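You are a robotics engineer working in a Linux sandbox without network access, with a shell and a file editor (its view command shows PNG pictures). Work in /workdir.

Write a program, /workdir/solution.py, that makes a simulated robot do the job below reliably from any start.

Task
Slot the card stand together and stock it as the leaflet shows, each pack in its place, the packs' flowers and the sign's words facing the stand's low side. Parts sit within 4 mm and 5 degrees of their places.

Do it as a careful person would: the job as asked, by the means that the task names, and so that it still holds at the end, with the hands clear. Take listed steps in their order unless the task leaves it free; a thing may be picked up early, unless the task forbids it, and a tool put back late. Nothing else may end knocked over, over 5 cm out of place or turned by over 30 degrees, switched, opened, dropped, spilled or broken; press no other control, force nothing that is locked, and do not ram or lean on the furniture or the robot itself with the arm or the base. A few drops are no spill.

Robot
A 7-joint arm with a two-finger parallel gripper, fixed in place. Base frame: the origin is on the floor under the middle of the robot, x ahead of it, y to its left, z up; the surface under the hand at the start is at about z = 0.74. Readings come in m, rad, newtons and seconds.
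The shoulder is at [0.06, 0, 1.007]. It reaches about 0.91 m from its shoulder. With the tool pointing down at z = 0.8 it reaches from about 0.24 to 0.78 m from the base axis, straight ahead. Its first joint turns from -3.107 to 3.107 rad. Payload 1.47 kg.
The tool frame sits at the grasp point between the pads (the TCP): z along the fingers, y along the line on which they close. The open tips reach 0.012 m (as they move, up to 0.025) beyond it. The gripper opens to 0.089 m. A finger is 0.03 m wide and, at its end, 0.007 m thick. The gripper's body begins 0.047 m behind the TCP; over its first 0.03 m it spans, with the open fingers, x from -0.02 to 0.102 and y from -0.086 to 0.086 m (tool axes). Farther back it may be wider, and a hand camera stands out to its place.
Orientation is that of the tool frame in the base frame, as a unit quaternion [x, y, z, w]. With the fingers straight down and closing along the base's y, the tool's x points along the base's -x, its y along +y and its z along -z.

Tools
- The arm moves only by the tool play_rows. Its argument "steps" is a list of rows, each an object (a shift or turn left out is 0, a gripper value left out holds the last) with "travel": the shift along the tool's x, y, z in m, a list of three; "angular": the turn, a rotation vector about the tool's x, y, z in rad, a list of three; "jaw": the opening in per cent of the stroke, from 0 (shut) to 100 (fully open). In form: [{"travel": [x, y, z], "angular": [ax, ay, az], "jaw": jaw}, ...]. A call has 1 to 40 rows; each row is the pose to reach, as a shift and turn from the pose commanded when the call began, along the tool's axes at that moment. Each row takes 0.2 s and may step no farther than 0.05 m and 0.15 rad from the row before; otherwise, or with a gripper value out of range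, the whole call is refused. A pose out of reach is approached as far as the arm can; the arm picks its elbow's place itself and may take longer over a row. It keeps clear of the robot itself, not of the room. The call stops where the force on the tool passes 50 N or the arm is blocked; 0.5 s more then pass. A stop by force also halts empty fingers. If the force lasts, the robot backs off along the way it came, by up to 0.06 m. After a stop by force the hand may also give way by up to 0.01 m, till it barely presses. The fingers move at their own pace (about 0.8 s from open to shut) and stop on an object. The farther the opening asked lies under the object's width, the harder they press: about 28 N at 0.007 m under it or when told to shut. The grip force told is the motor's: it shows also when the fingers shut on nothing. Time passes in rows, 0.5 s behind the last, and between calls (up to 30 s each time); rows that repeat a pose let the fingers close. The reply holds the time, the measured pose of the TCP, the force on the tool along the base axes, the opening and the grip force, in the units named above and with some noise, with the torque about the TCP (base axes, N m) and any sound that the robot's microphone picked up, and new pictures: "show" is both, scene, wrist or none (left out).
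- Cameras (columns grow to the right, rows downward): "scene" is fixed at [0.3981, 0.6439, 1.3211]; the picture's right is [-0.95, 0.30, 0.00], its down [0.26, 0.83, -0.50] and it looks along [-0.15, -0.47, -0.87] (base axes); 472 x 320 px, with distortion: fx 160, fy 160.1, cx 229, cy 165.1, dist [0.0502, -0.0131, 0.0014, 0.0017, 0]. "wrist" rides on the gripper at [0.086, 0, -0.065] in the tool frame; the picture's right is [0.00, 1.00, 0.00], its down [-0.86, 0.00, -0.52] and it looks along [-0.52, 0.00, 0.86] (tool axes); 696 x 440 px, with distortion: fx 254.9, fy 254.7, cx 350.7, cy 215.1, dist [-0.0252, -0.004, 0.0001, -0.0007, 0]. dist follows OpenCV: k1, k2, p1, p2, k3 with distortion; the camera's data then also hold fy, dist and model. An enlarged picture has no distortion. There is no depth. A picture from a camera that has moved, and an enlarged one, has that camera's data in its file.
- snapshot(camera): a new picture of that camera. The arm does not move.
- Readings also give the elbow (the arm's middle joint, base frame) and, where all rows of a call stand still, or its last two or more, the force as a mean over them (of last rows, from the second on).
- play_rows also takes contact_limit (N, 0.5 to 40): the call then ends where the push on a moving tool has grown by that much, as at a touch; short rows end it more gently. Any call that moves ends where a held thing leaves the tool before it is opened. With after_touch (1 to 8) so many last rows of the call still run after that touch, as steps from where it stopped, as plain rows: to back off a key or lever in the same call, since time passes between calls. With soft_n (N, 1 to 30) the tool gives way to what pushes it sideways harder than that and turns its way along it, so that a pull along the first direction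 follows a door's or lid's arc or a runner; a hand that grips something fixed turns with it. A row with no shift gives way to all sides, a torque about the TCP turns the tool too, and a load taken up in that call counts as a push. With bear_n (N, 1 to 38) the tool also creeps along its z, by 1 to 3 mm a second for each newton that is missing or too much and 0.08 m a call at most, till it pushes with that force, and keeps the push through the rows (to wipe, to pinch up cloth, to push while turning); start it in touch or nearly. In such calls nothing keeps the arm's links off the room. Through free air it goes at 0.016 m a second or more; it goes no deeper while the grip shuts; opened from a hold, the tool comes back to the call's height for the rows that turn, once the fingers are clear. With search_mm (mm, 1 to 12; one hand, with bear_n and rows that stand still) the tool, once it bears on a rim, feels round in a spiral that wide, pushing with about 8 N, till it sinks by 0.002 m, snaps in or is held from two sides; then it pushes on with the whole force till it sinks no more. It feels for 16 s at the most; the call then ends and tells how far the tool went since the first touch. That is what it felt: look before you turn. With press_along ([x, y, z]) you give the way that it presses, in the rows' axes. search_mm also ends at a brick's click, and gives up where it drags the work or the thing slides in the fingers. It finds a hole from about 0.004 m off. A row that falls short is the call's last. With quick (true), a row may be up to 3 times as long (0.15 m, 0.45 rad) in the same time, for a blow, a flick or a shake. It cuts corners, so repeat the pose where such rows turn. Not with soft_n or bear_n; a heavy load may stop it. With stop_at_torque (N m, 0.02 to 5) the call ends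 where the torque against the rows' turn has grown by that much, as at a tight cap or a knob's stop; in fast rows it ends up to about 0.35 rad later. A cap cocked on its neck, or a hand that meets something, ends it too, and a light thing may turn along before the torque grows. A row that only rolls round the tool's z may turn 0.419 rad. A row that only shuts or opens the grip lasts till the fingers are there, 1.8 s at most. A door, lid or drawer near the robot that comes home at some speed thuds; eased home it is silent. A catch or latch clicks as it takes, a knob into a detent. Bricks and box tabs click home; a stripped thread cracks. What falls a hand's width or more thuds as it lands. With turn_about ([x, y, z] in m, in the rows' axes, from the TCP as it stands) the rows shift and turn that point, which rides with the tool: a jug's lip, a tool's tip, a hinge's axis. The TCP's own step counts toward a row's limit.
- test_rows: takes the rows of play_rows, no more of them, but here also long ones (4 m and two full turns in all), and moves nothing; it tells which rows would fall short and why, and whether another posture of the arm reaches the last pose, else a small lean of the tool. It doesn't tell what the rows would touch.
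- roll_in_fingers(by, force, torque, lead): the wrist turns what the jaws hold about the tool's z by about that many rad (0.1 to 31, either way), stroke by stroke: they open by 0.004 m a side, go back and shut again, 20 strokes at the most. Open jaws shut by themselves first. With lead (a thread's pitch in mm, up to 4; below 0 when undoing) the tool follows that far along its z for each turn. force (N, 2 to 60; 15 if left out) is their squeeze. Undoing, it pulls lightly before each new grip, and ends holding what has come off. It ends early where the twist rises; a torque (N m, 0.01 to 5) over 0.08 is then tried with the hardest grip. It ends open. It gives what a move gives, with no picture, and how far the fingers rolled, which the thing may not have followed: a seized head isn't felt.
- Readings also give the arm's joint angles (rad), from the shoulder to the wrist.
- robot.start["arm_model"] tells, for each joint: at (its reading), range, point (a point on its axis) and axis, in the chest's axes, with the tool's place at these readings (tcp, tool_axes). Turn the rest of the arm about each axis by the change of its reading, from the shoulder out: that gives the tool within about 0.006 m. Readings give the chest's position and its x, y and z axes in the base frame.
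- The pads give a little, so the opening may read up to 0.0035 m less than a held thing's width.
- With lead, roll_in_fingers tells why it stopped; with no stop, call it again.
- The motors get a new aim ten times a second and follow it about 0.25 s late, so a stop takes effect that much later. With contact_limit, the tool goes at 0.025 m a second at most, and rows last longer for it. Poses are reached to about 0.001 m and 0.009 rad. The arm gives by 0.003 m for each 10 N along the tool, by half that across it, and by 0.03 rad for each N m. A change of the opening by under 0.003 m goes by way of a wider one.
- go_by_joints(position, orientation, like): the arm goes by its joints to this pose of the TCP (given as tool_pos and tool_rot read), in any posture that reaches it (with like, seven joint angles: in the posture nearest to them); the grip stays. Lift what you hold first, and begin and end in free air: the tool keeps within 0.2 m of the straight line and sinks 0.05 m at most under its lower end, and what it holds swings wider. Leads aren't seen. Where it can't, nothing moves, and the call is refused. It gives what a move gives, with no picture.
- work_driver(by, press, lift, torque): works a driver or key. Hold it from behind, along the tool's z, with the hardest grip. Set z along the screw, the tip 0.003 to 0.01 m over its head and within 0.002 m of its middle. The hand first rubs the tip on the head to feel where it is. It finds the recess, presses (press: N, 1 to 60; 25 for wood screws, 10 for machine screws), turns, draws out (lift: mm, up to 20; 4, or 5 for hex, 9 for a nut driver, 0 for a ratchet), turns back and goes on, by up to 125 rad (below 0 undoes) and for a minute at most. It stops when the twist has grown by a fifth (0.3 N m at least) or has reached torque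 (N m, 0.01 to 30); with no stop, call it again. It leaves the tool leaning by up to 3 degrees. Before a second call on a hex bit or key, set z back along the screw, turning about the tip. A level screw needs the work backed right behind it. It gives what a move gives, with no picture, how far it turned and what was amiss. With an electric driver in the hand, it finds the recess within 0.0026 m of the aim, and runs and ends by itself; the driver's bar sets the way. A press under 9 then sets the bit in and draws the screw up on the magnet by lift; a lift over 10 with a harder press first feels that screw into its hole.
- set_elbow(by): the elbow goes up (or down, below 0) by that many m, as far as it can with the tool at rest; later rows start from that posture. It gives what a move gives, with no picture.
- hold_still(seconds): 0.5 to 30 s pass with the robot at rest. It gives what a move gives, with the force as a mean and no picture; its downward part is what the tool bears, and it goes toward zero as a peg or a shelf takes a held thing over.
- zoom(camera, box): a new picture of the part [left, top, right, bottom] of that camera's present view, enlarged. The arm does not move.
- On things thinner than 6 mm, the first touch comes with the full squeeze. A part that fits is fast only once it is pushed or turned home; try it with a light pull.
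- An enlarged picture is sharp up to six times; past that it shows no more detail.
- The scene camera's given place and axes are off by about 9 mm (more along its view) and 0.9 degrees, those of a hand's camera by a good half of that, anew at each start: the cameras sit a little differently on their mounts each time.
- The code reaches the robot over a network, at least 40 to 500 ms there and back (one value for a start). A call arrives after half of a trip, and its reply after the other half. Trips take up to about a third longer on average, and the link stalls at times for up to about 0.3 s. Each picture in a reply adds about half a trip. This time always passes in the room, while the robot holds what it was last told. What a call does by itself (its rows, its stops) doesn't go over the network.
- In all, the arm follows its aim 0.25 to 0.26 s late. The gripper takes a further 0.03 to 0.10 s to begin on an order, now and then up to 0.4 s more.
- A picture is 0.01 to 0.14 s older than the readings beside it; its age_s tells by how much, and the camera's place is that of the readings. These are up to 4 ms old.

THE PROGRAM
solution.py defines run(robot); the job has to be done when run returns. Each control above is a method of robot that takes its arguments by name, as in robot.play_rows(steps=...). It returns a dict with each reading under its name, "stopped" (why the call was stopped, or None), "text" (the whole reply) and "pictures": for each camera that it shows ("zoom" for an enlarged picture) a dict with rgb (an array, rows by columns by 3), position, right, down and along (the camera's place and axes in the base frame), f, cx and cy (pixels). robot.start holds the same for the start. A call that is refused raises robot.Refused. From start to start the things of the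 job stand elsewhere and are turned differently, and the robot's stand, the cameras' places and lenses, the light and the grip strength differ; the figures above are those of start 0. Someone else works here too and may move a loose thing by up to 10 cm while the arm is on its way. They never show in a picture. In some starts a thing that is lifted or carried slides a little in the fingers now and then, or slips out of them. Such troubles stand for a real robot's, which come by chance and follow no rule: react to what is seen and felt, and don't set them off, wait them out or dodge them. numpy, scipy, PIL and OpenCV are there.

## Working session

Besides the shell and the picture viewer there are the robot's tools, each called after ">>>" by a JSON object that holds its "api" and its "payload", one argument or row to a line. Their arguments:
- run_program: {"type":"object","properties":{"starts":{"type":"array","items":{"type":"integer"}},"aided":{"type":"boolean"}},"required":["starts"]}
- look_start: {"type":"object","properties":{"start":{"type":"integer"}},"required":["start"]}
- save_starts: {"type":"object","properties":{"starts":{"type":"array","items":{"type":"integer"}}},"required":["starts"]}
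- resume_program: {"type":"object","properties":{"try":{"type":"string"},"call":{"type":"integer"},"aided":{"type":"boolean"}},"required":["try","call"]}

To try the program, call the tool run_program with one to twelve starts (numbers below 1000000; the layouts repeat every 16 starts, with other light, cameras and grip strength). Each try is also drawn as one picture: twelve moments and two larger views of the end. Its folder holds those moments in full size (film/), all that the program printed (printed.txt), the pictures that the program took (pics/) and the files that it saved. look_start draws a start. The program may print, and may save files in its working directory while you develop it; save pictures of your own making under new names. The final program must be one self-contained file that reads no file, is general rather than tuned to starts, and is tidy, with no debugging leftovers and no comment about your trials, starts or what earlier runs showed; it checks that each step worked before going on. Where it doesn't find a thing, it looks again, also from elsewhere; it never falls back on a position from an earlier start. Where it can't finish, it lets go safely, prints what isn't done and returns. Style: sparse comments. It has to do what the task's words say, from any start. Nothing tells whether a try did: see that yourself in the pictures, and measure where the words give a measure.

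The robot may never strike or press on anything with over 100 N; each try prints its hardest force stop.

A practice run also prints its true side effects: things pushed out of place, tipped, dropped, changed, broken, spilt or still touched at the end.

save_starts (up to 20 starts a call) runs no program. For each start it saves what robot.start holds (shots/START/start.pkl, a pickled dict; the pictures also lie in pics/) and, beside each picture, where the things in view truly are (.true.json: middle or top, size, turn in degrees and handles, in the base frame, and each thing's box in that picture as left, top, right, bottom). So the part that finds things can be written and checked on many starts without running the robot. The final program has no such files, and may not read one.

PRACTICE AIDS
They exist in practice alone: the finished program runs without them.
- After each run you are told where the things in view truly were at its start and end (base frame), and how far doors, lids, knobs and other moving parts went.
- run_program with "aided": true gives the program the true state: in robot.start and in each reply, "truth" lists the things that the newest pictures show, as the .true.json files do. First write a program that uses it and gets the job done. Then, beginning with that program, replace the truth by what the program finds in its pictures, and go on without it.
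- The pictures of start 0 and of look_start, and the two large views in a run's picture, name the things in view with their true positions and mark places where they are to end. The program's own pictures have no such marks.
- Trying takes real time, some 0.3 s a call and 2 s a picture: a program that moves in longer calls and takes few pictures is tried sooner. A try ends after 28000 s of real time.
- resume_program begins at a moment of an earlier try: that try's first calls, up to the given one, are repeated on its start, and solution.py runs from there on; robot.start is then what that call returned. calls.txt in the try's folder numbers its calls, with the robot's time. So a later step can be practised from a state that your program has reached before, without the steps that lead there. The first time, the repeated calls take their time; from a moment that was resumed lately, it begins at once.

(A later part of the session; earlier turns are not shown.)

>>> {"api": "run_program", "payload": {
  "starts": [64,67,68,69,70,74,75,76],
  "aided": true
}}

```text
start 64: the program ran to its end; ended at 1189 s after 552 calls; force stops 0; side effects: none; picture: runs/022_start64/film.png
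truly, at the start (base frame, m): stepped side middle [0.571, 0.313, 0.819], turned 45.0 degrees; stepped side middle [0.603, 0.281, 0.819], turned -135.0 degrees; low panel middle [0.226, 0.58, 0.782], turned -45.0 degrees; tall panel middle [0.252, 0.606, 0.797], turned -45.0 degrees; tall panel middle [0.279, 0.632, 0.797], turned -45.0 degrees; tall panel middle [0.305, 0.658, 0.797], turned -45.0 degrees; stand shelf middle [0.189, 0.542, 0.761], turned -44.0 degrees; divider middle [0.429, 0.174, 0.782], turned 45.0 degrees; stand shelf middle [0.156, 0.51, 0.761], turned -47.0 degrees; divider middle [0.46, 0.142, 0.782], turned 45.0 degrees; stand shelf middle [0.124, 0.477, 0.761], turned -44.0 degrees; divider middle [0.492, 0.11, 0.782], turned 45.0 degrees; pink card pack middle [0.721, 0.159, 0.804], turned -45.0 degrees; green card pack middle [0.692, 0.265, 0.804], turned -45.0 degrees; yellow card pack middle [0.682, 0.12, 0.804], turned -45.0 degrees; blue card pack middle [0.759, 0.198, 0.804], turned -45.0 degrees
truly, at the end (base frame, m): stepped side middle [0.356, 0.433, 0.82], turned 45.0 degrees; stepped side middle [0.474, 0.314, 0.82], turned 45.0 degrees; low panel middle [0.388, 0.345, 0.801], turned -45.0 degrees; tall panel middle [0.406, 0.364, 0.816], turned -45.0 degrees; tall panel middle [0.424, 0.382, 0.846], turned -45.0 degrees; tall panel middle [0.443, 0.401, 0.876], turned -45.0 degrees; stand shelf middle [0.433, 0.391, 0.859], turned -45.0 degrees; divider middle [0.429, 0.174, 0.782], turned 45.0 degrees; stand shelf middle [0.415, 0.373, 0.829], turned -45.0 degrees; divider middle [0.46, 0.142, 0.782], turned 45.0 degrees; stand shelf middle [0.397, 0.355, 0.799], turned -45.0 degrees; divider middle [0.492, 0.11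, 0.782], turned 45.0 degrees; pink card pack middle [0.721, 0.159, 0.804], turned -45.0 degrees; green card pack middle [0.692, 0.265, 0.804], turned -45.0 degrees; yellow card pack middle [0.682, 0.12, 0.804], turned -45.0 degrees; blue card pack middle [0.759, 0.198, 0.804], turned -45.0 degrees
The stand is built and stocked.
real 1391 cpu 239

start 67: the program ran to its end; ended at 1928 s after 785 calls; force stops 0; side effects: none; picture: runs/022_start67/film.png
truly, at the start (base frame, m): stepped side middle [0.535, 0.349, 0.819], turned 45.0 degrees; stepped side middle [0.568, 0.316, 0.819], turned -135.0 degrees; low panel middle [0.191, 0.615, 0.782], turned -45.0 degrees; tall panel middle [0.217, 0.641, 0.797], turned -45.0 degrees; tall panel middle [0.243, 0.668, 0.797], turned -45.0 degrees; tall panel middle [0.269, 0.694, 0.797], turned -45.0 degrees; stand shelf middle [0.153, 0.578, 0.761], turned -44.0 degrees; divider middle [0.393, 0.209, 0.782], turned 45.0 degrees; stand shelf middle [0.121, 0.545, 0.761], turned -47.0 degrees; divider middle [0.425, 0.177, 0.782], turned 45.0 degrees; stand shelf middle [0.088, 0.513, 0.761], turned -44.0 degrees; divider middle [0.457, 0.146, 0.782], turned 45.0 degrees; pink card pack middle [0.685, 0.194, 0.804], turned -45.0 degrees; green card pack middle [0.657, 0.301, 0.804], turned -45.0 degrees; yellow card pack middle [0.646, 0.156, 0.804], turned -45.0 degrees; blue card pack middle [0.724, 0.233, 0.804], turned -45.0 degrees
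truly, at the end (base frame, m): stepped side middle [0.32, 0.469, 0.82], turned 45.0 degrees; stepped side middle [0.439, 0.35, 0.82], turned 45.0 degrees; low panel middle [0.352, 0.382, 0.801], turned -45.0 degrees; tall panel middle [0.37, 0.4, 0.816], turned -45.0 degrees; tall panel middle [0.407, 0.437, 0.876], turned -45.0 degrees; tall panel middle [0.441, 0.49, 0.794], turned -45.0 degrees; stand shelf middle [0.398, 0.427, 0.859], turned -45.0 degrees; divider middle [0.393, 0.21, 0.782], turned 45.0 degrees; stand shelf middle [0.38, 0.409, 0.829], turned -45.0 degrees; divider middle [0.425, 0.178, 0.782], turned 45.0 degrees; stand shelf middle [0.362, 0.391, 0.799], turned -45.0 degrees; divider middle [0.457, 0.146, 0.782], turned 45.0 degrees; pink card pack middle [0.685, 0.195, 0.804], turned -45.0 degrees; green card pack middle [0.657, 0.301, 0.804], turned -45.0 degrees; yellow card pack middle [0.646, 0.156, 0.804], turned -45.0 degrees; blue card pack middle [0.724, 0.233, 0.804], turned -45.0 degrees
middle tall panel: the fingers did not close on it as planned
middle tall panel: the fingers did not close on it as planned
SKIPPED middle tall panel
The stand is built and stocked.
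real 2260 cpu 477

start 68: the program ran to its end; ended at 1511 s after 637 calls; force stops 0; side effects: none; picture: runs/022_start68/film.png
truly, at the start (base frame, m): stepped side middle [0.606, 0.207, 0.819], turned 45.0 degrees; stepped side middle [0.639, 0.175, 0.819], turned -135.0 degrees; low panel middle [0.262, 0.474, 0.782], turned -45.0 degrees; tall panel middle [0.288, 0.5, 0.797], turned -45.0 degrees; tall panel middle [0.314, 0.526, 0.797], turned -45.0 degrees; tall panel middle [0.34, 0.552, 0.797], turned -45.0 degrees; stand shelf middle [0.224, 0.436, 0.761], turned -44.0 degrees; divider middle [0.464, 0.068, 0.782], turned 45.0 degrees; stand shelf middle [0.192, 0.404, 0.761], turned -47.0 degrees; divider middle [0.496, 0.036, 0.782], turned 45.0 degrees; stand shelf middle [0.159, 0.371, 0.761], turned -44.0 degrees; divider middle [0.528, 0.004, 0.782], turned 45.0 degrees; pink card pack middle [0.756, 0.053, 0.804], turned -45.0 degrees; green card pack middle [0.728, 0.159, 0.804], turned -45.0 degrees; yellow card pack middle [0.717, 0.014, 0.804], turned -45.0 degrees; blue card pack middle [0.795, 0.092, 0.804], turned -45.0 degrees
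truly, at the end (base frame, m): stepped side middle [0.392, 0.327, 0.82], turned 45.0 degrees; stepped side middle [0.509, 0.208, 0.82], turned 45.0 degrees; low panel middle [0.423, 0.24, 0.801], turned 135.0 degrees; tall panel middle [0.441, 0.258, 0.816], turned 135.0 degrees; tall panel middle [0.46, 0.277, 0.846], turned -45.0 degrees; tall panel middle [0.478, 0.295, 0.876], turned -45.0 degrees; stand shelf middle [0.469, 0.285, 0.859], turned -45.0 degrees; divider middle [0.464, 0.068, 0.782], turned 45.0 degrees; stand shelf middle [0.451, 0.267, 0.829], turned -45.0 degrees; divider middle [0.496, 0.036, 0.782], turned 45.0 degrees; stand shelf middle [0.432, 0.249, 0.799], turned -45.0 degrees; divider middle [0.528, 0.004, 0.782], turned 45.0 degrees; pink card pack middle [0.756, 0.053, 0.804], turned -45.0 degrees; green card pack middle [0.728, 0.159, 0.804], turned -45.0 degrees; yellow card pack middle [0.717, 0.014, 0.804], turned -45.0 degrees; blue card pack middle [0.795, 0.092, 0.804], turned -45.0 degrees
front tall panel: the stand was not found
The stand is built and stocked.
real 1817 cpu 322

start 69: the program ran to its end; ended at 1153 s after 514 calls; force stops 0; side effects: none; picture: runs/022_start69/film.png
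truly, at the start (base frame, m): stepped side middle [0.571, 0.243, 0.819], turned 45.0 degrees; stepped side middle [0.603, 0.21, 0.819], turned -135.0 degrees; low panel middle [0.226, 0.509, 0.782], turned -45.0 degrees; tall panel middle [0.252, 0.535, 0.797], turned -45.0 degrees; tall panel middle [0.279, 0.561, 0.797], turned -45.0 degrees; tall panel middle [0.305, 0.588, 0.797], turned -45.0 degrees; stand shelf middle [0.189, 0.472, 0.761], turned -44.0 degrees; divider middle [0.429, 0.103, 0.782], turned 45.0 degrees; stand shelf middle [0.156, 0.439, 0.761], turned -47.0 degrees; divider middle [0.46, 0.071, 0.782], turned 45.0 degrees; stand shelf middle [0.124, 0.407, 0.761], turned -44.0 degrees; divider middle [0.492, 0.04, 0.782], turned 45.0 degrees; pink card pack middle [0.721, 0.088, 0.804], turned -45.0 degrees; green card pack middle [0.692, 0.194, 0.804], turned -45.0 degrees; yellow card pack middle [0.682, 0.049, 0.804], turned -45.0 degrees; blue card pack middle [0.759, 0.127, 0.804], turned -45.0 degrees
truly, at the end (base frame, m): stepped side middle [0.357, 0.361, 0.82], turned 46.0 degrees; stepped side middle [0.477, 0.244, 0.82], turned 46.0 degrees; low panel middle [0.389, 0.275, 0.801], turned -44.0 degrees; tall panel middle [0.408, 0.293, 0.816], turned -44.0 degrees; tall panel middle [0.426, 0.312, 0.846], turned -44.0 degrees; tall panel middle [0.444, 0.331, 0.876], turned -44.0 degrees; stand shelf middle [0.435, 0.321, 0.859], turned -44.0 degrees; divider middle [0.429, 0.103, 0.782], turned 45.0 degrees; stand shelf middle [0.417, 0.303, 0.829], turned -44.0 degrees; divider middle [0.46, 0.071, 0.782], turned 45.0 degrees; stand shelf middle [0.399, 0.284, 0.799], turned -44.0 degrees; divider middle [0.492, 0.04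, 0.782], turned 45.0 degrees; pink card pack middle [0.721, 0.088, 0.804], turned -45.0 degrees; green card pack middle [0.692, 0.194, 0.804], turned -45.0 degrees; yellow card pack middle [0.682, 0.05, 0.804], turned -45.0 degrees; blue card pack middle [0.759, 0.127, 0.804], turned -45.0 degrees
low panel: it has slid in the fingers
The stand is built and stocked.
real 1447 cpu 229

start 70: the program ran to its end; ended at 1059 s after 522 calls; force stops 0; side effects: none; picture: runs/022_start70/film.png
truly, at the start (base frame, m): stepped side middle [0.571, 0.384, 0.819], turned 45.0 degrees; stepped side middle [0.603, 0.351, 0.819], turned -135.0 degrees; low panel middle [0.226, 0.651, 0.782], turned -45.0 degrees; tall panel middle [0.252, 0.677, 0.797], turned -45.0 degrees; tall panel middle [0.279, 0.703, 0.797], turned -45.0 degrees; tall panel middle [0.305, 0.729, 0.797], turned -45.0 degrees; stand shelf middle [0.189, 0.613, 0.761], turned -44.0 degrees; divider middle [0.429, 0.245, 0.782], turned 45.0 degrees; stand shelf middle [0.156, 0.581, 0.761], turned -47.0 degrees; divider middle [0.46, 0.213, 0.782], turned 45.0 degrees; stand shelf middle [0.124, 0.548, 0.761], turned -44.0 degrees; divider middle [0.492, 0.181, 0.782], turned 45.0 degrees; pink card pack middle [0.721, 0.23, 0.804], turned -45.0 degrees; green card pack middle [0.692, 0.336, 0.804], turned -45.0 degrees; yellow card pack middle [0.682, 0.191, 0.804], turned -45.0 degrees; blue card pack middle [0.759, 0.269, 0.804], turned -45.0 degrees
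truly, at the end (base frame, m): stepped side middle [0.355, 0.503, 0.82], turned 46.0 degrees; stepped side middle [0.476, 0.386, 0.82], turned 46.0 degrees; low panel middle [0.388, 0.417, 0.801], turned 136.0 degrees; tall panel middle [0.406, 0.435, 0.816], turned -44.0 degrees; tall panel middle [0.425, 0.454, 0.846], turned -44.0 degrees; tall panel middle [0.443, 0.472, 0.876], turned 136.0 degrees; stand shelf middle [0.434, 0.462, 0.859], turned -44.0 degrees; divider middle [0.429, 0.245, 0.782], turned 45.0 degrees; stand shelf middle [0.416, 0.444, 0.829], turned -44.0 degrees; divider middle [0.46, 0.213, 0.782], turned 45.0 degrees; stand shelf middle [0.398, 0.426, 0.799], turned -44.0 degrees; divider middle [0.492, 0.181, 0.782], turned 45.0 degrees; pink card pack middle [0.721, 0.23, 0.804], turned -45.0 degrees; green card pack middle [0.692, 0.336, 0.804], turned -45.0 degrees; yellow card pack middle [0.682, 0.191, 0.804], turned -45.0 degrees; blue card pack middle [0.759, 0.269, 0.804], turned -45.0 degrees
middle tall panel: it has slid in the fingers
The stand is built and stocked.
real 1250 cpu 158

start 74: the program ran to its end; ended at 1109 s after 547 calls; force stops 0; side effects: none; picture: runs/022_start74/film.png
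truly, at the start (base frame, m): stepped side middle [0.525, -0.232, 0.819], turned 0.0 degrees; stepped side middle [0.525, -0.278, 0.819], turned -180.0 degrees; low panel middle [0.47, 0.2, 0.782], turned -90.0 degrees; tall panel middle [0.507, 0.2, 0.797], turned -90.0 degrees; tall panel middle [0.544, 0.2, 0.797], turned -90.0 degrees; tall panel middle [0.581, 0.2, 0.797], turned -90.0 degrees; stand shelf middle [0.417, 0.2, 0.761], turned -89.0 degrees; divider middle [0.326, -0.23, 0.782], turned 0.0 degrees; stand shelf middle [0.371, 0.2, 0.761], turned -92.0 degrees; divider middle [0.326, -0.275, 0.782], turned 0.0 degrees; stand shelf middle [0.325, 0.2, 0.761], turned -89.0 degrees; divider middle [0.326, -0.32, 0.782], turned 0.0 degrees; pink card pack middle [0.522, -0.447, 0.804], turned -90.0 degrees; green card pack middle [0.577, -0.352, 0.804], turned -90.0 degrees; yellow card pack middle [0.467, -0.447, 0.804], turned -90.0 degrees; blue card pack middle [0.577, -0.447, 0.804], turned -90.0 degrees
truly, at the end (base frame, m): stepped side middle [0.458, 0.004, 0.82], turned 0.0 degrees; stepped side middle [0.459, -0.164, 0.82], turned 0.0 degrees; low panel middle [0.42, -0.08, 0.801], turned -90.0 degrees; tall panel middle [0.445, -0.08, 0.816], turned -90.0 degrees; tall panel middle [0.471, -0.08, 0.846], turned -90.0 degrees; tall panel middle [0.497, -0.08, 0.876], turned -90.0 degrees; stand shelf middle [0.484, -0.08, 0.859], turned -90.0 degrees; divider middle [0.326, -0.23, 0.782], turned 0.0 degrees; stand shelf middle [0.459, -0.08, 0.829], turned -90.0 degrees; divider middle [0.326, -0.275, 0.782], turned 0.0 degrees; stand shelf middle [0.432, -0.081, 0.799], turned -90.0 degrees; divider middle [0.326, -0.32, 0.782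], turned 0.0 degrees; pink card pack middle [0.522, -0.447, 0.804], turned -90.0 degrees; green card pack middle [0.577, -0.352, 0.804], turned -90.0 degrees; yellow card pack middle [0.467, -0.447, 0.804], turned -90.0 degrees; blue card pack middle [0.577, -0.447, 0.804], turned -90.0 degrees
The stand is built and stocked.
real 1420 cpu 266

start 75: the program ran to its end; ended at 821 s after 426 calls; force stops 0; side effects: none; picture: runs/022_start75/film.png
truly, at the start (base frame, m): stepped side middle [0.525, -0.182, 0.819], turned 0.0 degrees; stepped side middle [0.525, -0.228, 0.819], turned -180.0 degrees; low panel middle [0.47, 0.25, 0.782], turned -90.0 degrees; tall panel middle [0.507, 0.25, 0.797], turned -90.0 degrees; tall panel middle [0.544, 0.25, 0.797], turned -90.0 degrees; tall panel middle [0.581, 0.25, 0.797], turned -90.0 degrees; stand shelf middle [0.417, 0.25, 0.761], turned -89.0 degrees; divider middle [0.326, -0.18, 0.782], turned 0.0 degrees; stand shelf middle [0.371, 0.25, 0.761], turned -92.0 degrees; divider middle [0.326, -0.225, 0.782], turned 0.0 degrees; stand shelf middle [0.325, 0.25, 0.761], turned -89.0 degrees; divider middle [0.326, -0.27, 0.782], turned 0.0 degrees; pink card pack middle [0.522, -0.397, 0.804], turned -90.0 degrees; green card pack middle [0.577, -0.302, 0.804], turned -90.0 degrees; yellow card pack middle [0.467, -0.397, 0.804], turned -90.0 degrees; blue card pack middle [0.577, -0.397, 0.804], turned -90.0 degrees
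truly, at the end (base frame, m): stepped side middle [0.458, 0.055, 0.82], turned 0.0 degrees; stepped side middle [0.457, -0.114, 0.82], turned 0.0 degrees; low panel middle [0.418, -0.029, 0.801], turned -90.0 degrees; tall panel middle [0.444, -0.03, 0.816], turned -90.0 degrees; tall panel middle [0.471, -0.03, 0.846], turned -90.0 degrees; tall panel middle [0.497, -0.029, 0.876], turned -90.0 degrees; stand shelf middle [0.484, -0.029, 0.859], turned -90.0 degrees; divider middle [0.326, -0.18, 0.782], turned 0.0 degrees; stand shelf middle [0.458, -0.03, 0.829], turned -90.0 degrees; divider middle [0.326, -0.225, 0.782], turned 0.0 degrees; stand shelf middle [0.432, -0.029, 0.799], turned -90.0 degrees; divider middle [0.326, -0.27, 0.782], turned 0.0 degrees; pink card pack middle [0.522, -0.397, 0.804], turned -90.0 degrees; green card pack middle [0.577, -0.302, 0.804], turned -90.0 degrees; yellow card pack middle [0.467, -0.397, 0.804], turned -90.0 degrees; blue card pack middle [0.577, -0.397, 0.804], turned -90.0 degrees
The stand is built and stocked.
real 1080 cpu 161

start 76: the program ran to its end; ended at 1635 s after 764 calls; force stops 0; side effects: none; picture: runs/022_start76/film.png
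truly, at the start (base frame, m): stepped side middle [0.641, 0.172, 0.819], turned 45.0 degrees; stepped side middle [0.674, 0.139, 0.819], turned -135.0 degrees; low panel middle [0.297, 0.438, 0.782], turned -45.0 degrees; tall panel middle [0.323, 0.465, 0.797], turned -45.0 degrees; tall panel middle [0.349, 0.491, 0.797], turned -45.0 degrees; tall panel middle [0.375, 0.517, 0.797], turned -45.0 degrees; stand shelf middle [0.26, 0.401, 0.761], turned -44.0 degrees; divider middle [0.499, 0.033, 0.782], turned 45.0 degrees; stand shelf middle [0.227, 0.368, 0.761], turned -47.0 degrees; divider middle [0.531, 0.001, 0.782], turned 45.0 degrees; stand shelf middle [0.194, 0.336, 0.761], turned -44.0 degrees; divider middle [0.563, -0.031, 0.782], turned 45.0 degrees; pink card pack middle [0.791, 0.018, 0.804], turned -45.0 degrees; green card pack middle [0.763, 0.124, 0.804], turned -45.0 degrees; yellow card pack middle [0.752, -0.021, 0.804], turned -45.0 degrees; blue card pack middle [0.83, 0.057, 0.804], turned -45.0 degrees
truly, at the end (base frame, m): stepped side middle [0.411, 0.297, 0.82], turned 26.0 degrees; stepped side middle [0.485, 0.146, 0.82], turned 26.0 degrees; low panel middle [0.413, 0.204, 0.801], turned -64.0 degrees; tall panel middle [0.437, 0.215, 0.816], turned -64.0 degrees; tall panel middle [0.46, 0.227, 0.846], turned -64.0 degrees; tall panel middle [0.483, 0.239, 0.876], turned -64.0 degrees; stand shelf middle [0.471, 0.233, 0.859], turned -64.0 degrees; divider middle [0.507, 0.351, 0.778], turned 90.0 degrees; stand shelf middle [0.448, 0.222, 0.829], turned -64.0 degrees; divider middle [0.539, 0.302, 0.778], turned 90.0 degrees; stand shelf middle [0.425, 0.21, 0.799], turned -64.0 degrees; divider middle [0.598, -0.054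, 0.778], turned 135.0 degrees; pink card pack middle [0.792, 0.017, 0.804], turned -45.0 degrees; green card pack middle [0.763, 0.124, 0.804], turned -45.0 degrees; yellow card pack middle [0.752, -0.021, 0.804], turned -45.0 degrees; blue card pack middle [0.83, 0.057, 0.804], turned -45.0 degrees
back shelf: it has slid in the fingers
middle tall panel: it has slid in the fingers
middle tall panel: it has slid in the fingers
low panel: it has slid in the fingers
sign: the fingers did not close on it as planned
sign: the hand cannot get hold of it
sign: the hand cannot get hold of it
SKIPPED sign
The stand is built and stocked.
real 1890 cpu 269
```

```bash
cd /workdir; python3 dev/sum.py '022*' | cut -c1-600; grep -l Traceback runs/022*/log.txt
```

```text
022_start64
  front tall panel c154: F25 I1/15 !DROP@60 stray0.94(22,276,53)(0.6,0.0,0.8) F46
  middle tall panel c233: F25 I0/15 !DROP@81 stray0.96(86,286,58)(0.0,0.1,1.0) F17
  back tall panel c296: F25 I11/15 !DROP@102 stray0.95(71,20,79)(-0.7,0.6,0.4) turn4/57 F25
  low panel c381: F0 I8/16 !DROP@124 stray0.95(8,131,97)(-0.1,-0.8,0.6) turn4/24 F0
  sign c465: F40 I11/18 !DROP@148 stray0.93(-47,-106,58)(0.0,-0.7,0.7) F2
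022_start67
  front tall panel c154: F25 I7/15 !DROP@60 stray0.97(39,156,106)(0.0,0.8,0.6) turn4/9 F25
  middle tall panel c242: F25 I2/15 !DROP@84 stray0.95(106,236,56)(0.5,-0.0,0.9) turn4/51 !MISGRIP@93 turn4/51 !MISGRIP@97 stray0.92(107,229,58)(-0.5,0.2,0.9) scoop turn4/9 stray0.93(86,278,42)(-0.8,0.0,0.5) scoop turn4/50 !DROP@137 stray0.9(101,279,21)(-1.0,0.0,-0.0) scoop turn4/50 turn4/45+ F25
  low panel c620: F0 I4/11 !DROP@175 stray0.96(-93,78,28)(-0.0,-0.0,1.0) F0
  sign c697: F40 I11/18 !DROP@197 stray0.95(-46,-130,47)(0.0,-0.5,0.9) F13
022_start68
  front tall panel c164: F25 I9/15 !DROP@60 !NOTFOUND@64 stray0.9(-103,31,12)(-1.0,-0.0,-0.2) scoop turn4/48 stray0.95(49,253,100)(0.0,1.0,-0.1) turn4/48 F25
  middle tall panel c321: F25 I5/15 !DROP@98 stray0.94(82,173,57)(-0.0,0.1,1.0) F33
  back tall panel c393: F25 I5/15 !DROP@120 stray0.96(103,136,54)(0.0,-0.1,1.0) F31
  low panel c458: F0 I11/16 !DROP@141 stray0.92(-97,52,12)(-0.9,0.0,-0.3) turn61.25/34 turn4/45 F0
  sign c571: F40 I3/18 !DROP@170 stray0.96(-67,-307,35)(-0.0,-0.0,1.0) F40
022_start69
  middle tall panel c173: F25 I4/15 !DROP@67 stray0.95(86,280,47)(-0.0,0.0,1.0) F25
  back tall panel c236: F25 I5/15 !DROP@87 stray0.97(98,125,54)(0.0,0.1,1.0) F31
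  low panel c305: F0 I3/16 !DROP@109 stray0.87(43,258,20)(1.0,0.0,-0.0) turn61.25/30 turn4/45 F0 T@ !slid@127 F0
  sign c437: F40 I12/18 !DROP@140 stray0.94(-48,-48,58)(0.0,0.3,0.9) F22
022_start70
  middle tall panel c174: F25 T@ !slid@68 F25
  back tall panel c231: F40 I11/15 !DROP@83 stray0.97(53,19,62)(-0.1,-0.0,1.0) turn4/5 F25
  low panel c321: F0 I12/16 !DROP@106 stray0.94(-92,20,13)(-0.9,-0.0,-0.4) scoop turn4/57 turn4/45 F0
  sign c436: F40 I10/18 !DROP@133 stray0.95(-44,-137,46)(-0.0,0.4,0.9) turn4/10 F40
022_start74
  front shelf c95: F15 T@+++
  middle tall panel c199: F25 I4/15 !DROP@75 stray0.95(86,191,46)(-0.0,-0.0,1.0) F26
  back tall panel c273: F25 I1/15 !DROP@97 stray0.94(123,265,46)(0.0,-0.0,1.0) F25
  low panel c338: F0 I7/16 !DROP@118 stray0.95(13,160,99)(-0.0,0.8,0.5) turn4/27 F0 !DROP@132 stray0.91(13,280,31)(0.0,0.0,1.0) F0
  sign c464: F40 I14/18 !DROP@153 stray0.93(-63,7,39)(0.0,-0.0,1.0) turn4/0 F40
022_start75
  back tall panel c193: F25 I3/15 !DROP@74 stray0.97(116,189,59)(0.0,-0.2,1.0) F34
  low panel c261: F0 I6/16 !DROP@96 stray0.97(17,181,87)(-0.0,0.6,0.8) F35
  sign c338: F40 I8/18 !DROP@119 stray0.95(-31,-172,21)(-0.0,0.0,1.0) turn4/0 F40
022_start76
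  back shelf c137: F15 T@ !slid@52 T@ F15
  front tall panel c198: F25 I8/15 !DROP@70 stray0.97(33,169,107)(-0.0,1.0,0.3) turn4/43 F25
  middle tall panel c288: F25 T@ !slid@95 F25 T@ !slid@100 F25
  low panel c377: F0 I12/16 !DROP@120 stray0.94(-41,2,58)(-0.0,0.1,1.0) F5 T@ !slid@133 stray0.89(-11,270,20)(-1.0,-0.0,-0.0) scoop turn4/50 F0
  sign c529: F40 I8/20 !DROP@160 stray0.95(74,-191,0)(1.0,0.0,-0.0) !MISGRIP@178 !NOHOLD@203+
```

```bash
cd /workdir && cat dev/lg.sh dev/rep.sh; dev/lg.sh 022_start76 '^sign' 'zzz' 170 | head -90; grep -n " foot 0" runs/022_start76/log.txt | awk '{print}' | cut -c1-100 | awk -F'[][]' '{split($4,a," "); if (a[3]>1.5||a[3]<-1.5) print}'
```

```text
#!/bin/bash
# lg.sh RUN from-regex to-regex
sed -n "/$2/,/$3/p" /workdir/runs/$1/log.txt | sed -E 's/ +/ /g; s/\[ /[/g; s/ \]/]/g; s/(\.[0-9])[0-9]+([] ,])/\1\2/2g; s/stopped in row/stop/' | cut -c1-${4:-150}
#!/bin/bash
sed -n "$2,$3p" /workdir/runs/$1/replies.txt | sed -E "s/'(clock|tool_pos|force|finger_gap|grip_force|joint angles|stopped)': //g; s/None,? ?//g; s/[',]//g; s/play_rows/pr/; s/_new_picture picture//; s/the force on the tool changed.*got//" | cut -c1-${4:-200}
sign 1078.8 call 529
 hold True 4.0 18.0 [-0. 73.1 51.19] [104.0 -104.0 37.8] lean 40
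 look 0.94 [0.1 -0.6 0.0] [-0. -0.0 -0.0]
 gap 3.9 4.0 [1.0, 0.2, -0.2] [0.87 -0.9 0.6] [-0.1 0.1 0.2]
INJECT 8 20
!! sign: it slipped out of the fingers call 539 pic 160
 foot 0.88 [-0.1 -0.1 -0.] [0. 0. 0.2]
 board 0.96 [0.5 -0.3 0.7] [-0. -0. 0.]
 foot 0.97 [0.0 -0.0 -0.0] [0. 0. -0.1]
 stray 0.95 [74.4 -191.2 0.9] [1. 0. -0.]
 seen 0.96 [120.4 -194.7 -1.5] [-122.1 -10.8 -121.9]
 seen 0.97 [120.5 -194.6 -2.1] [-121.8 -10.5 -122.0]
 seen 0.97 [120.6 -194.6 -2.2] [-121.8 -10.6 -122.1]
orient sign [1.084, 1.2, 1.0, 1.0]
hues []
 seen 0.95 [109.1 -304.1 -112.4] [-0.2 -0.4 18.5]
 seen 0.95 [108.8 -304.0 -112.4] [-0.1 -0.2 18.7]
orient pack [1.348, 0.9, 0.9, 1.0]
hues []
 aside pack 74.25
 gap 73.1 74.25 [0.8, 0.0, 2.0] [-1.4 0.6 -0.4] [-0.0 -0.2 0.0]
 spot [108.93 -338.9 -1.5] [0. 0. 18.7]
 in hand 0.95 [1.7 0.2 -1.2] [-0.1 1.7 -0.1]
 set [0.26 -1.1 -1.3] [-0.3 -0.1 0.3] [0.3, -0.7, 0.9]
 seen 0.97 [120.3 -194.7 -2.2] [-8.0 89.8 7.7]
 seen 0.98 [120.3 -195.0 -1.6] [-8.2 89.6 7.5]
 seen 0.94 [120.4 -194.8 -2.0] [-8.1 89.6 7.6]
orient sign [1.265, 1.0, 0.8, 1.0]
hues []
 seen 0.84 [160.9 -203.6 -112.4] [-0.5 -0.2 18.4]
 seen 0.96 [161.1 -202.5 -112.7] [-0.1 -0.3 18.7]
orient pack [1.34, 0.9, 0.9, 1.0]
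hues []
 aside pack 74.25
 gap 81.0 74.25 [-0.1, 0.7, -0.1] [-0.3 -0.9 -4.8] [-0.0 -0.1 0.1]
!! sign: the fingers did not close on it as planned call 610 pic 178
 foot 0.91 [-0.0 0.2 0.0] [0. 0. -0.1]
 seen 0.96 [120.9 -195.5 -1.6] [-8.1 89.6 7.7]
 seen 0.96 [120.7 -195.2 -1.3] [-8.3 89.8 7.5]
 seen 0.96 [120.7 -195.1 -1.4] [-8.2 89.9 7.6]
orient sign [1.343, 1.0, 0.9, 1.0]
hues []
 seen 0.96 [162.3 -202.5 -113.3] [0.0 -0.6 18.8]
 seen 0.95 [161.9 -202.3 -112.9] [0.1 -0.6 18.8]
orient pack [1.262, 1.0, 0.9, 1.0]
hues []
 aside pack 74.25
 gap 73.0 74.25 [-0.9, 0.4, 4.3] [0. -0.3 -2.6] [0.3 0.2 -0.0]
 spot [143.08 -46.5 -1.5] [0. 0. 63.8]
 in hand 0.95 [1.0 0.6 -0.6] [0.2 2. 0.4]
 set [1.27 -0.8 -1.0] [0.0 -0.1 0.1] [-0.5, -0.3, -0.1]
 seen 0.97 [120.6 -195.5 -1.6] [-8.0 89.7 7.8]
 seen 0.98 [120.9 -195.2 -1.3] [-8.2 90.0 7.6]
 seen 0.96 [120.8 -195.2 -1.2] [-8.2 90.1 7.7]
orient sign [1.572, 1.1, 0.9, 1.0]
hues []
 seen 0.96 [2.8 -234.4 -42.4] [-0.1 -0.2 18.5]
 seen 0.96 [2.5 -234.2 -42.3] [0.1 -0. 19.1]
orient divider [0.962, 0.9, 0.6, 0.6]
hues []
 aside divider 6
 gap 5.6 6 [-0.3, 0.3, 0.0] [1.1 -0.39 -1.6] [-0.0 -0.0 0.]
 spot [115.99 32.9 -1.5] [0. 0. 63.8]
 elbow [0.171, 0.3, 0.4, 1.6, -0.1, 1.1, 2.2] None [-2.5 -0.7 -2.7] [0.0 -0.0 0.0]
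 set [-0.42 -0.8 0.2] [0.0 -0.1 0.0] [0.9, -0.6, 0.8]
 seen 0.97 [120.8 -195.4 -1.5] [-8.0 89.6 7.9]
 seen 0.97 [120.8 -195.3 -1.6] [-8.2 89.7 7.5]
 seen 0.97 [120.7 -195.3 -1.5] [-8.3 90.0 7.7]
orient sign [1.573, 1.1, 0.9, 1.0]
hues []
 seen 0.96 [-11.3 -192.1 -42.6] [-0.0 -0.3 18.9]
 seen 0.96 [-11.6 -191.8 -43.] [0.0 -0.1 18.9]
orient divider [0.973, 0.9, 0.5, 0.5]
hues []
 aside divider 6
 elbow [-0.979, -0.1, 1.0, 2.1, 0.1, 1.0, 2.3] None [-0.5 -0.0 -0.1] [0. -0. -0.]
 gap 5.9 6 [0.9, -0.6, 0.2] [-0.41 -0.4 0.8] [0.0 -0.1 -0.0]
 spot [111.19 90.4 -1.5] [0. 0. 63.8]
 elbow [0.183, 0.4, 0.5, 1.6, -0.2, 1.0, 2.4] None [-0.8 0.9 0.1] [0.1 -0.0 0.0]
 set [-0.1 0.93 -0.0] [-0.0 0.1 -0.0] [-1.3, -0.9, 4.4]
 seen 0.96 [120.7 -195.7 -1.5] [-8.0 89.6 7.8]
 seen 0.97 [120.6 -195.4 -1.3] [-8.3 89.9 7.4]
 seen 0.92 [120.7 -195.2 -1.7] [-8.1 90.0 7.7]
orient sign [1.535, 1.0, 0.8, 1.0]
hues []
 seen 0.95 [17.1 -276.9 -42.6] [0.3 0.1 18.9]
 seen 0.96 [17.1 -276.9 -42.5] [0.2 0.0 19.0]
orient divider [0.974, 0.9, 0.5, 0.5]
hues []
 aside divider 6
279:  foot 0.9 [-33.25  19.04   0.13] [  0.   0. -19.]
```

View /workdir/runs/022_start76/film.png

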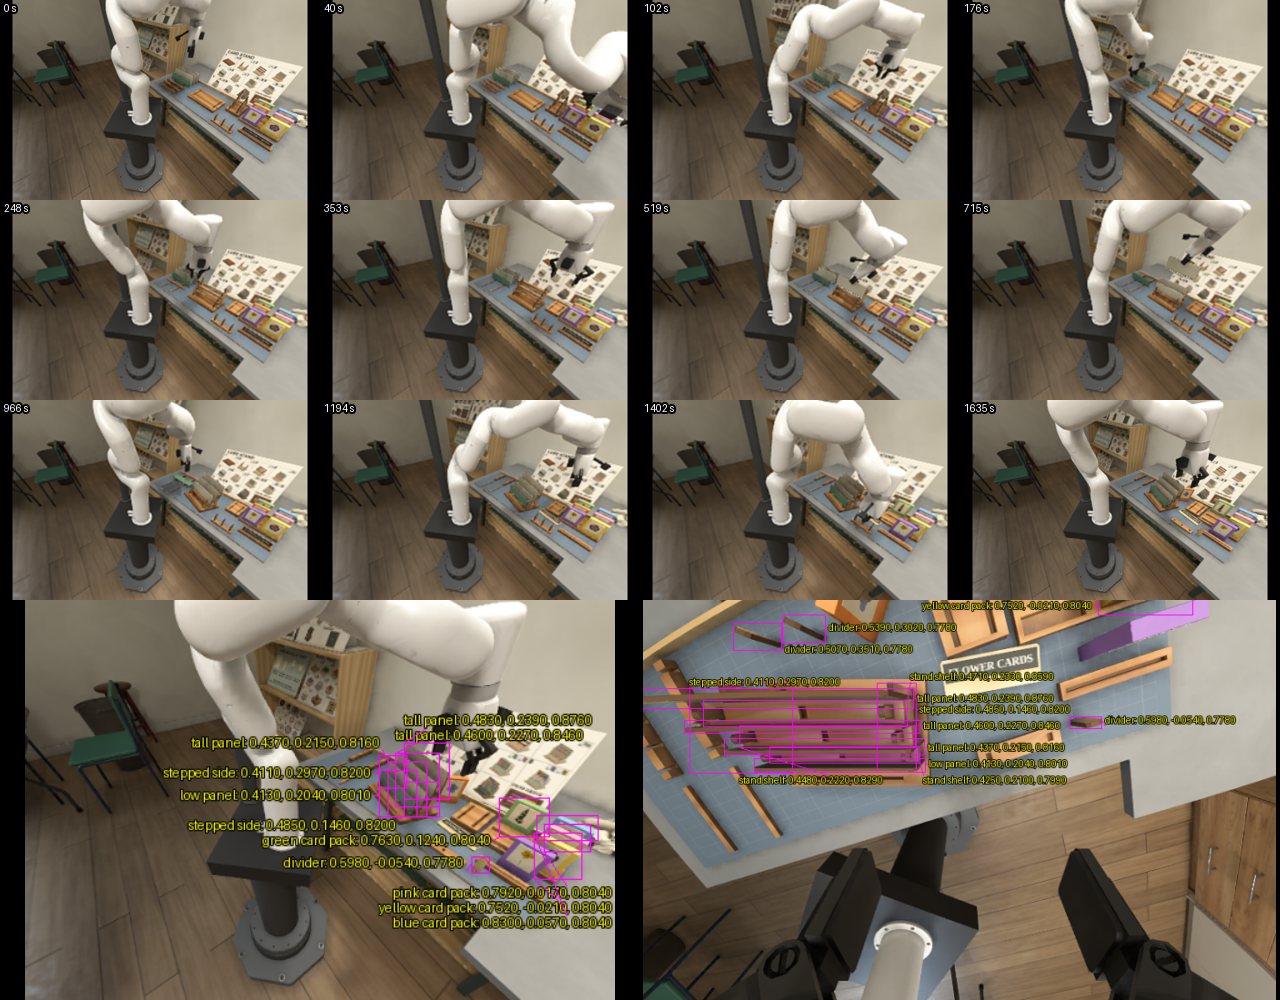

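```bash
cd /workdir && sed -n 235,284p runs/022_start76/log.txt | sed -E 's/ +/ /g' | cut -c1-130; dev/rep.sh 022_start76 412 452 190
```

```text
review tall panel 0.94 [-0.03 0.16 0.26] [-0.09 -0.11 0.17] 
back tall panel 694.4 call 358
 hold True 4.0 18.0 [ -0. -10.59 95.71] [-113.44 -113.44 -25.15] lean 25
 look 0.97 [-0.33 -0.01 -0.01] [0.06 0.09 0.06]
 gap 4.0 4.0 [-1.0, -1.0, 1.2] [ 1.78 0.56 -0.32] [ 0.26 -0.37 -0.19]
 watch 4 1.0
 held 0.95 [ 0.62 -0.21 -0.06] [-0.06 -0.25 0.09]
 foot 0.95 [-0.25 0.05 0.07] [0. 0. 0.14]
 down 27.1 28 [0.5, 0.0, -0.4] None
 watch 4 1.0
 held 0.95 [ 0.95 -0.12 -0.04] [-0.02 -0.59 0. ]
 foot 0.95 [ 0.03 -0.17 -0.02] [0. 0. 0.]
 down -0.7 -3 [1.3, 2.2, 3.6] None
 foot 0.95 [-0.66 0.27 0.14] [ 0. 0. -0.11]
 seen 0.96 [ 0.05 0.06 -0.05] [ 0.01 0.18 -0.03]
hues []
low panel 730.7 call 377
 hold True 4.0 18.0 [-0. 0. 75.05] [127.28 127.28 0. ] lean 0
 look 0.96 [-0.44 -0.21 0.07] [0.04 0.36 0.01]
 gap 3.7 4.0 [0.3, -0.7, 0.0] [ 0.07 -0.25 -1.54] [ 0.1 -0.02 0.05]
INJECT 12 16
!! low panel: it slipped out of the fingers call 387 pic 120
 foot 0.92 [ 0.37 -0.19 0.04] [0. 0. 0.06]
 board 0.94 [-0.02 -0.43 0.3 ] [ 0. -0. -0.]
 foot 0.9 [ 0.39 -0.35 0.29] [ 0. 0. -0.13]
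 stray 0.94 [-41.8 2.07 58.36] [-0.04 0.08 1. ]
 stray 0.72 [-43. 1.27 56.28] [-0.05 0.11 0.99]
 stray 0.69 [-25.49 2.43 64.54] [-0.68 0.08 0.73]
 stray 0.57 [-50.39 2.4 59.05] [0.24 0.08 0.97]
 foot 0.94 [ 0.11 0.25 -0.09] [0. 0. 0.14]
 seen 0.97 [-1.89 -0.37 7.05] [ -3.7 6.73 178.56]
 foot 0.96 [ 0. -0.28 -0.06] [ 0. 0. -0.08]
 seen 0.97 [-1.89 -0.19 7.07] [ -3.6 6.87 178.57]
 foot 0.96 [ 0.03 0.11 -0.05] [0. 0. 0.02]
 seen 0.97 [-1.88 -0.12 7.01] [ -3.52 6.86 178.53]
orient low panel [0.979, 0.975, 0.695, 0.695]
hues []
 hold True 4.0 18.0 [-0. 0. 80.05] [127.28 127.28 0. ] lean 5
 gap 4.0 4.0 [0.8, 1.7, 0.2] [ 1.31 -0.78 -0.81] [ 0.3 -0.3 0.15]
 TRUE SLIP low panel [-4.69 -6.37 -3.61] 15
 watch 4 0.0
!! low panel: it has slid in the fingers call 431 pic 133
 foot 0.32 [-0.62 2.77 -0.03] [ 0. 0. -0.74]
 foot 0.45 [ 6.22 2.06 -0.02] [0. 0. 0.26]
 foot 0.9 [-33.25 19.04 0.13] [ 0. 0. -19.]
 board 0.29 [ 0.99 1.83 -0.24] [-0. -0. 0.66]
 spot [-39.36 261.25 1.2 ] [ 0. 0. 18.71]
 stuck 19.8
 down 19.0 -3 [0.3, -1.5, 0.8] stop
 set [-0.06 -1.17 19.03] [ 0.15 0.01 -0.37] [0.3, -1.5, 0.8]
412 pr [look_at swing_over] 1 {783.0 [0.4829 -0.0063 1.033] [0.2 0.1 0.2] 0.089 0.1 [-0.026 -0.318 -0.016 2.218 0.063 1.077 -0.374] } []
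413 go_by_joints [glances look_at swing_over take_posture] 0 {785.8 [0.5183 0.4002 1.0321] [0.3 0.9 0.0] 0.089 0.1 [0.764 0.417 0.021 1.326 -0.178 1.344 1.295] } []
414 pr [look_at approach] 5 {787.5 [0.5174 0.3996 1.032] [0.1 0.4 0.3] 0.089 0.0 [0.764 0.412 0.021 1.333 -0.178 1.342 1.295] } []
415 zoom [glances look_at ] 0 {} []
416 pr [look_at approach] 14 {821.0 [0.3495 0.1141 0.9365] [-0.3 -0.8 -0.1] 0.089 0.1 [0.597 -0.618 -0.127 2.704 -0.264 0.967 1.114] } []
417 zoom [glances look_at ] 0 {} []
418 pr [look_at swing_over] 2 {822.5 [0.352 0.1136 1.0079] [0.1 0.1 -0.8] 0.089 0.0 [0.595 -0.667 -0.101 2.529 -0.223 1.187 1.07] } []
419 go_by_joints [glances look_at swing_over take_posture] 0 {825.0 [0.3187 0.2179 1.0075] [0.5 -0.6 0.2] 0.089 0.0 [0.66 -0.609 -0.005 2.512 0.082 1.084 -0.469] } []
420 pr [look_at approach] 7 {827.1 [0.3184 0.2151 0.934] [0.8 0.7 0.1] 0.089 0.0 [0.66 -0.548 -0.005 2.686 0.096 0.848 -0.492] } []
421 zoom [glances look_at ] 0 {} []
422 pr [look_at approach] 12 {830.7 [0.5437 0.1005 0.9554] [0.8 0.9 1.0] 0.089 0.0 [0.48 0.019 -0.332 2.087 0.183 0.939 -1.044] } []
423 zoom [glances look_at ] 0 {} []
424 pr [travel approach] 16 {835.4 [0.4494 0.2034 0.9554] [-0.1 -0.2 0.0] 0.0179 0.0 [0.654 -0.134 -0.141 2.238 -0.099 0.976 -1.77] } []
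425 pr [advance pick] 12 {838.6 [0.4489 0.2029 0.904] [-0.4 0.4 0.0] 0.0179 0.1 [0.648 -0.061 -0.141 2.316 -0.093 0.834 -1.772] } []
426 pr [advance pick] 11 {841.4 [0.4481 0.2046 0.8592] [-0.3 0.0 -0.7] 0.0179 0.0 [0.644 0.023 -0.134 2.367 -0.099 0.702 -1.754] } []
427 pr [advance pick set_gap] 2 {842.8 [0.4483 0.2048 0.8594] [0.8 1.7 0.2] 0.004 25.7 [0.644 0.023 -0.134 2.367 -0.101 0.7 -1.752] } []
428 zoom [pick close_up ] 0 {} []
429 pr [advance pick] 5 {844.6 [0.4482 0.203 0.8812] [0.4 -0.1 -1.8] 0.004 25.4 [0.641 -0.021 -0.133 2.344 -0.106 0.768 -1.756] } []
430 pr [travel approach] 8 {846.8 [0.4518 0.2008 1.0171] [-0.4 0.6 -0.5] 0.004 25.4 [0.628 -0.166 -0.148 2.086 -0.014 1.169 -1.878] } []
431 zoom [insert close_up ] 0 {} []
432 pr [complete recover] 3 {848.2 [0.4516 0.201 1.0164] [0.0 0.4 -1.3] 0.004 25.6 [0.628 -0.166 -0.148 2.087 -0.014 1.169 -1.878] } []
433 zoom [recover find_stand ] 0 {} []
434 pr [recover find_stand] 3 {849.7 [0.4523 0.2018 1.0421] [0.4 0.2 -1.4] 0.004 25.6 [0.627 -0.171 -0.145 2.018 -0.014 1.243 -1.874] } []
435 pr [look_at approach] 14 {853.2 [0.4641 0.1708 1.1159] [-0.3 0.8 -0.2] 0.004 25.3 [0.527 -0.283 -0.204 1.962 0.168 1.281 -0.923] } []
436 zoom [find_stand look_at ] 0 {} []
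437 pr [look_at approach] 10 {856.1 [0.6058 0.0313 1.1124] [-0.6 0.4 -0.7] 0.004 25.7 [0.319 0.182 -0.429 1.463 0.346 1.447 -1.333] } []
438 zoom [find_stand look_at ] 0 {} []
439 pr [look_at approach] 16 {860.1 [0.3234 0.3088 1.1153] [-0.1 0.4 -0.4] 0.004 26.1 [0.716 -0.449 0.07 2.126 0.154 1.213 -0.466] } []
440 zoom [find_stand look_at ] 0 {} []
441 pr [travel approach] 22 {870.0 [0.2956 0.4395 0.8908] [0.2 0.1 -0.5] 0.004 25.5 [0.876 0.182 0.211 2.054 -0.047 0.906 -1.243] } []
442 pr [recover set_down] 1 {870.8 [0.2945 0.4386 0.8911] [-0.1 -0.4 -0.3] 0.004 25.8 [0.88 0.185 0.211 2.046 -0.059 0.922 -1.237] } []
443 pr [set_down lower] 33 {875.9 [0.296 0.4391 0.8527] [-0.2 -0.1 -0.1] 0.004 25.8 [0.873 0.243 0.213 2.094 -0.066 0.805 -1.234] "stopped in row 22: "} []
444 pr [set_down lower] 24 {879.5 [0.2972 0.4379 0.8519] [0.3 -1.5 0.8] 0.004 26.0 [0.871 0.246 0.213 2.093 -0.073 0.808 -1.222] "stopped in row 15: "} []
445 pr [set_down release set_gap] 2 {880.5 [0.2963 0.4384 0.8517] [0.5 0.9 0.1] 0.008 0.0 [0.876 0.248 0.211 2.087 -0.082 0.817 -1.213] } []
446 pr [set_down release set_gap] 2 {881.7 [0.2963 0.4385 0.8517] [0.1 0.8 -0.3] 0.0183 0.0 [0.876 0.248 0.211 2.087 -0.082 0.817 -1.213] } []
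447 pr [set_down release] 7 {883.8 [0.2954 0.4394 0.8877] [0.4 0.0 -0.8] 0.0183 0.0 [0.867 0.192 0.223 2.047 -0.063 0.913 -1.225] } []
448 pr [look_at approach] 8 {886.8 [0.4032 0.5244 0.9067] [0.4 -1.0 0.0] 0.0889 0.0 [0.742 0.62 0.265 1.381 0.026 1.176 -1.679] } []
449 zoom [glances look_at ] 0 {} []
450 pr [look_at approach] 13 {890.4 [0.2772 0.3021 0.9545] [0.8 0.0 0.1] 0.0889 0.1 [0.578 -0.297 0.253 2.37 0.272 1.115 -1.946] } []
451 zoom [glances look_at ] 0 {} []
452 pr [look_at swing_over] 2 {892.0 [0.2773 0.3007 1.0079] [0.3 0.4 0.1] 0.0889 0.0 [0.574 -0.342 0.234 2.255 0.258 1.274 -1.927] } []
```

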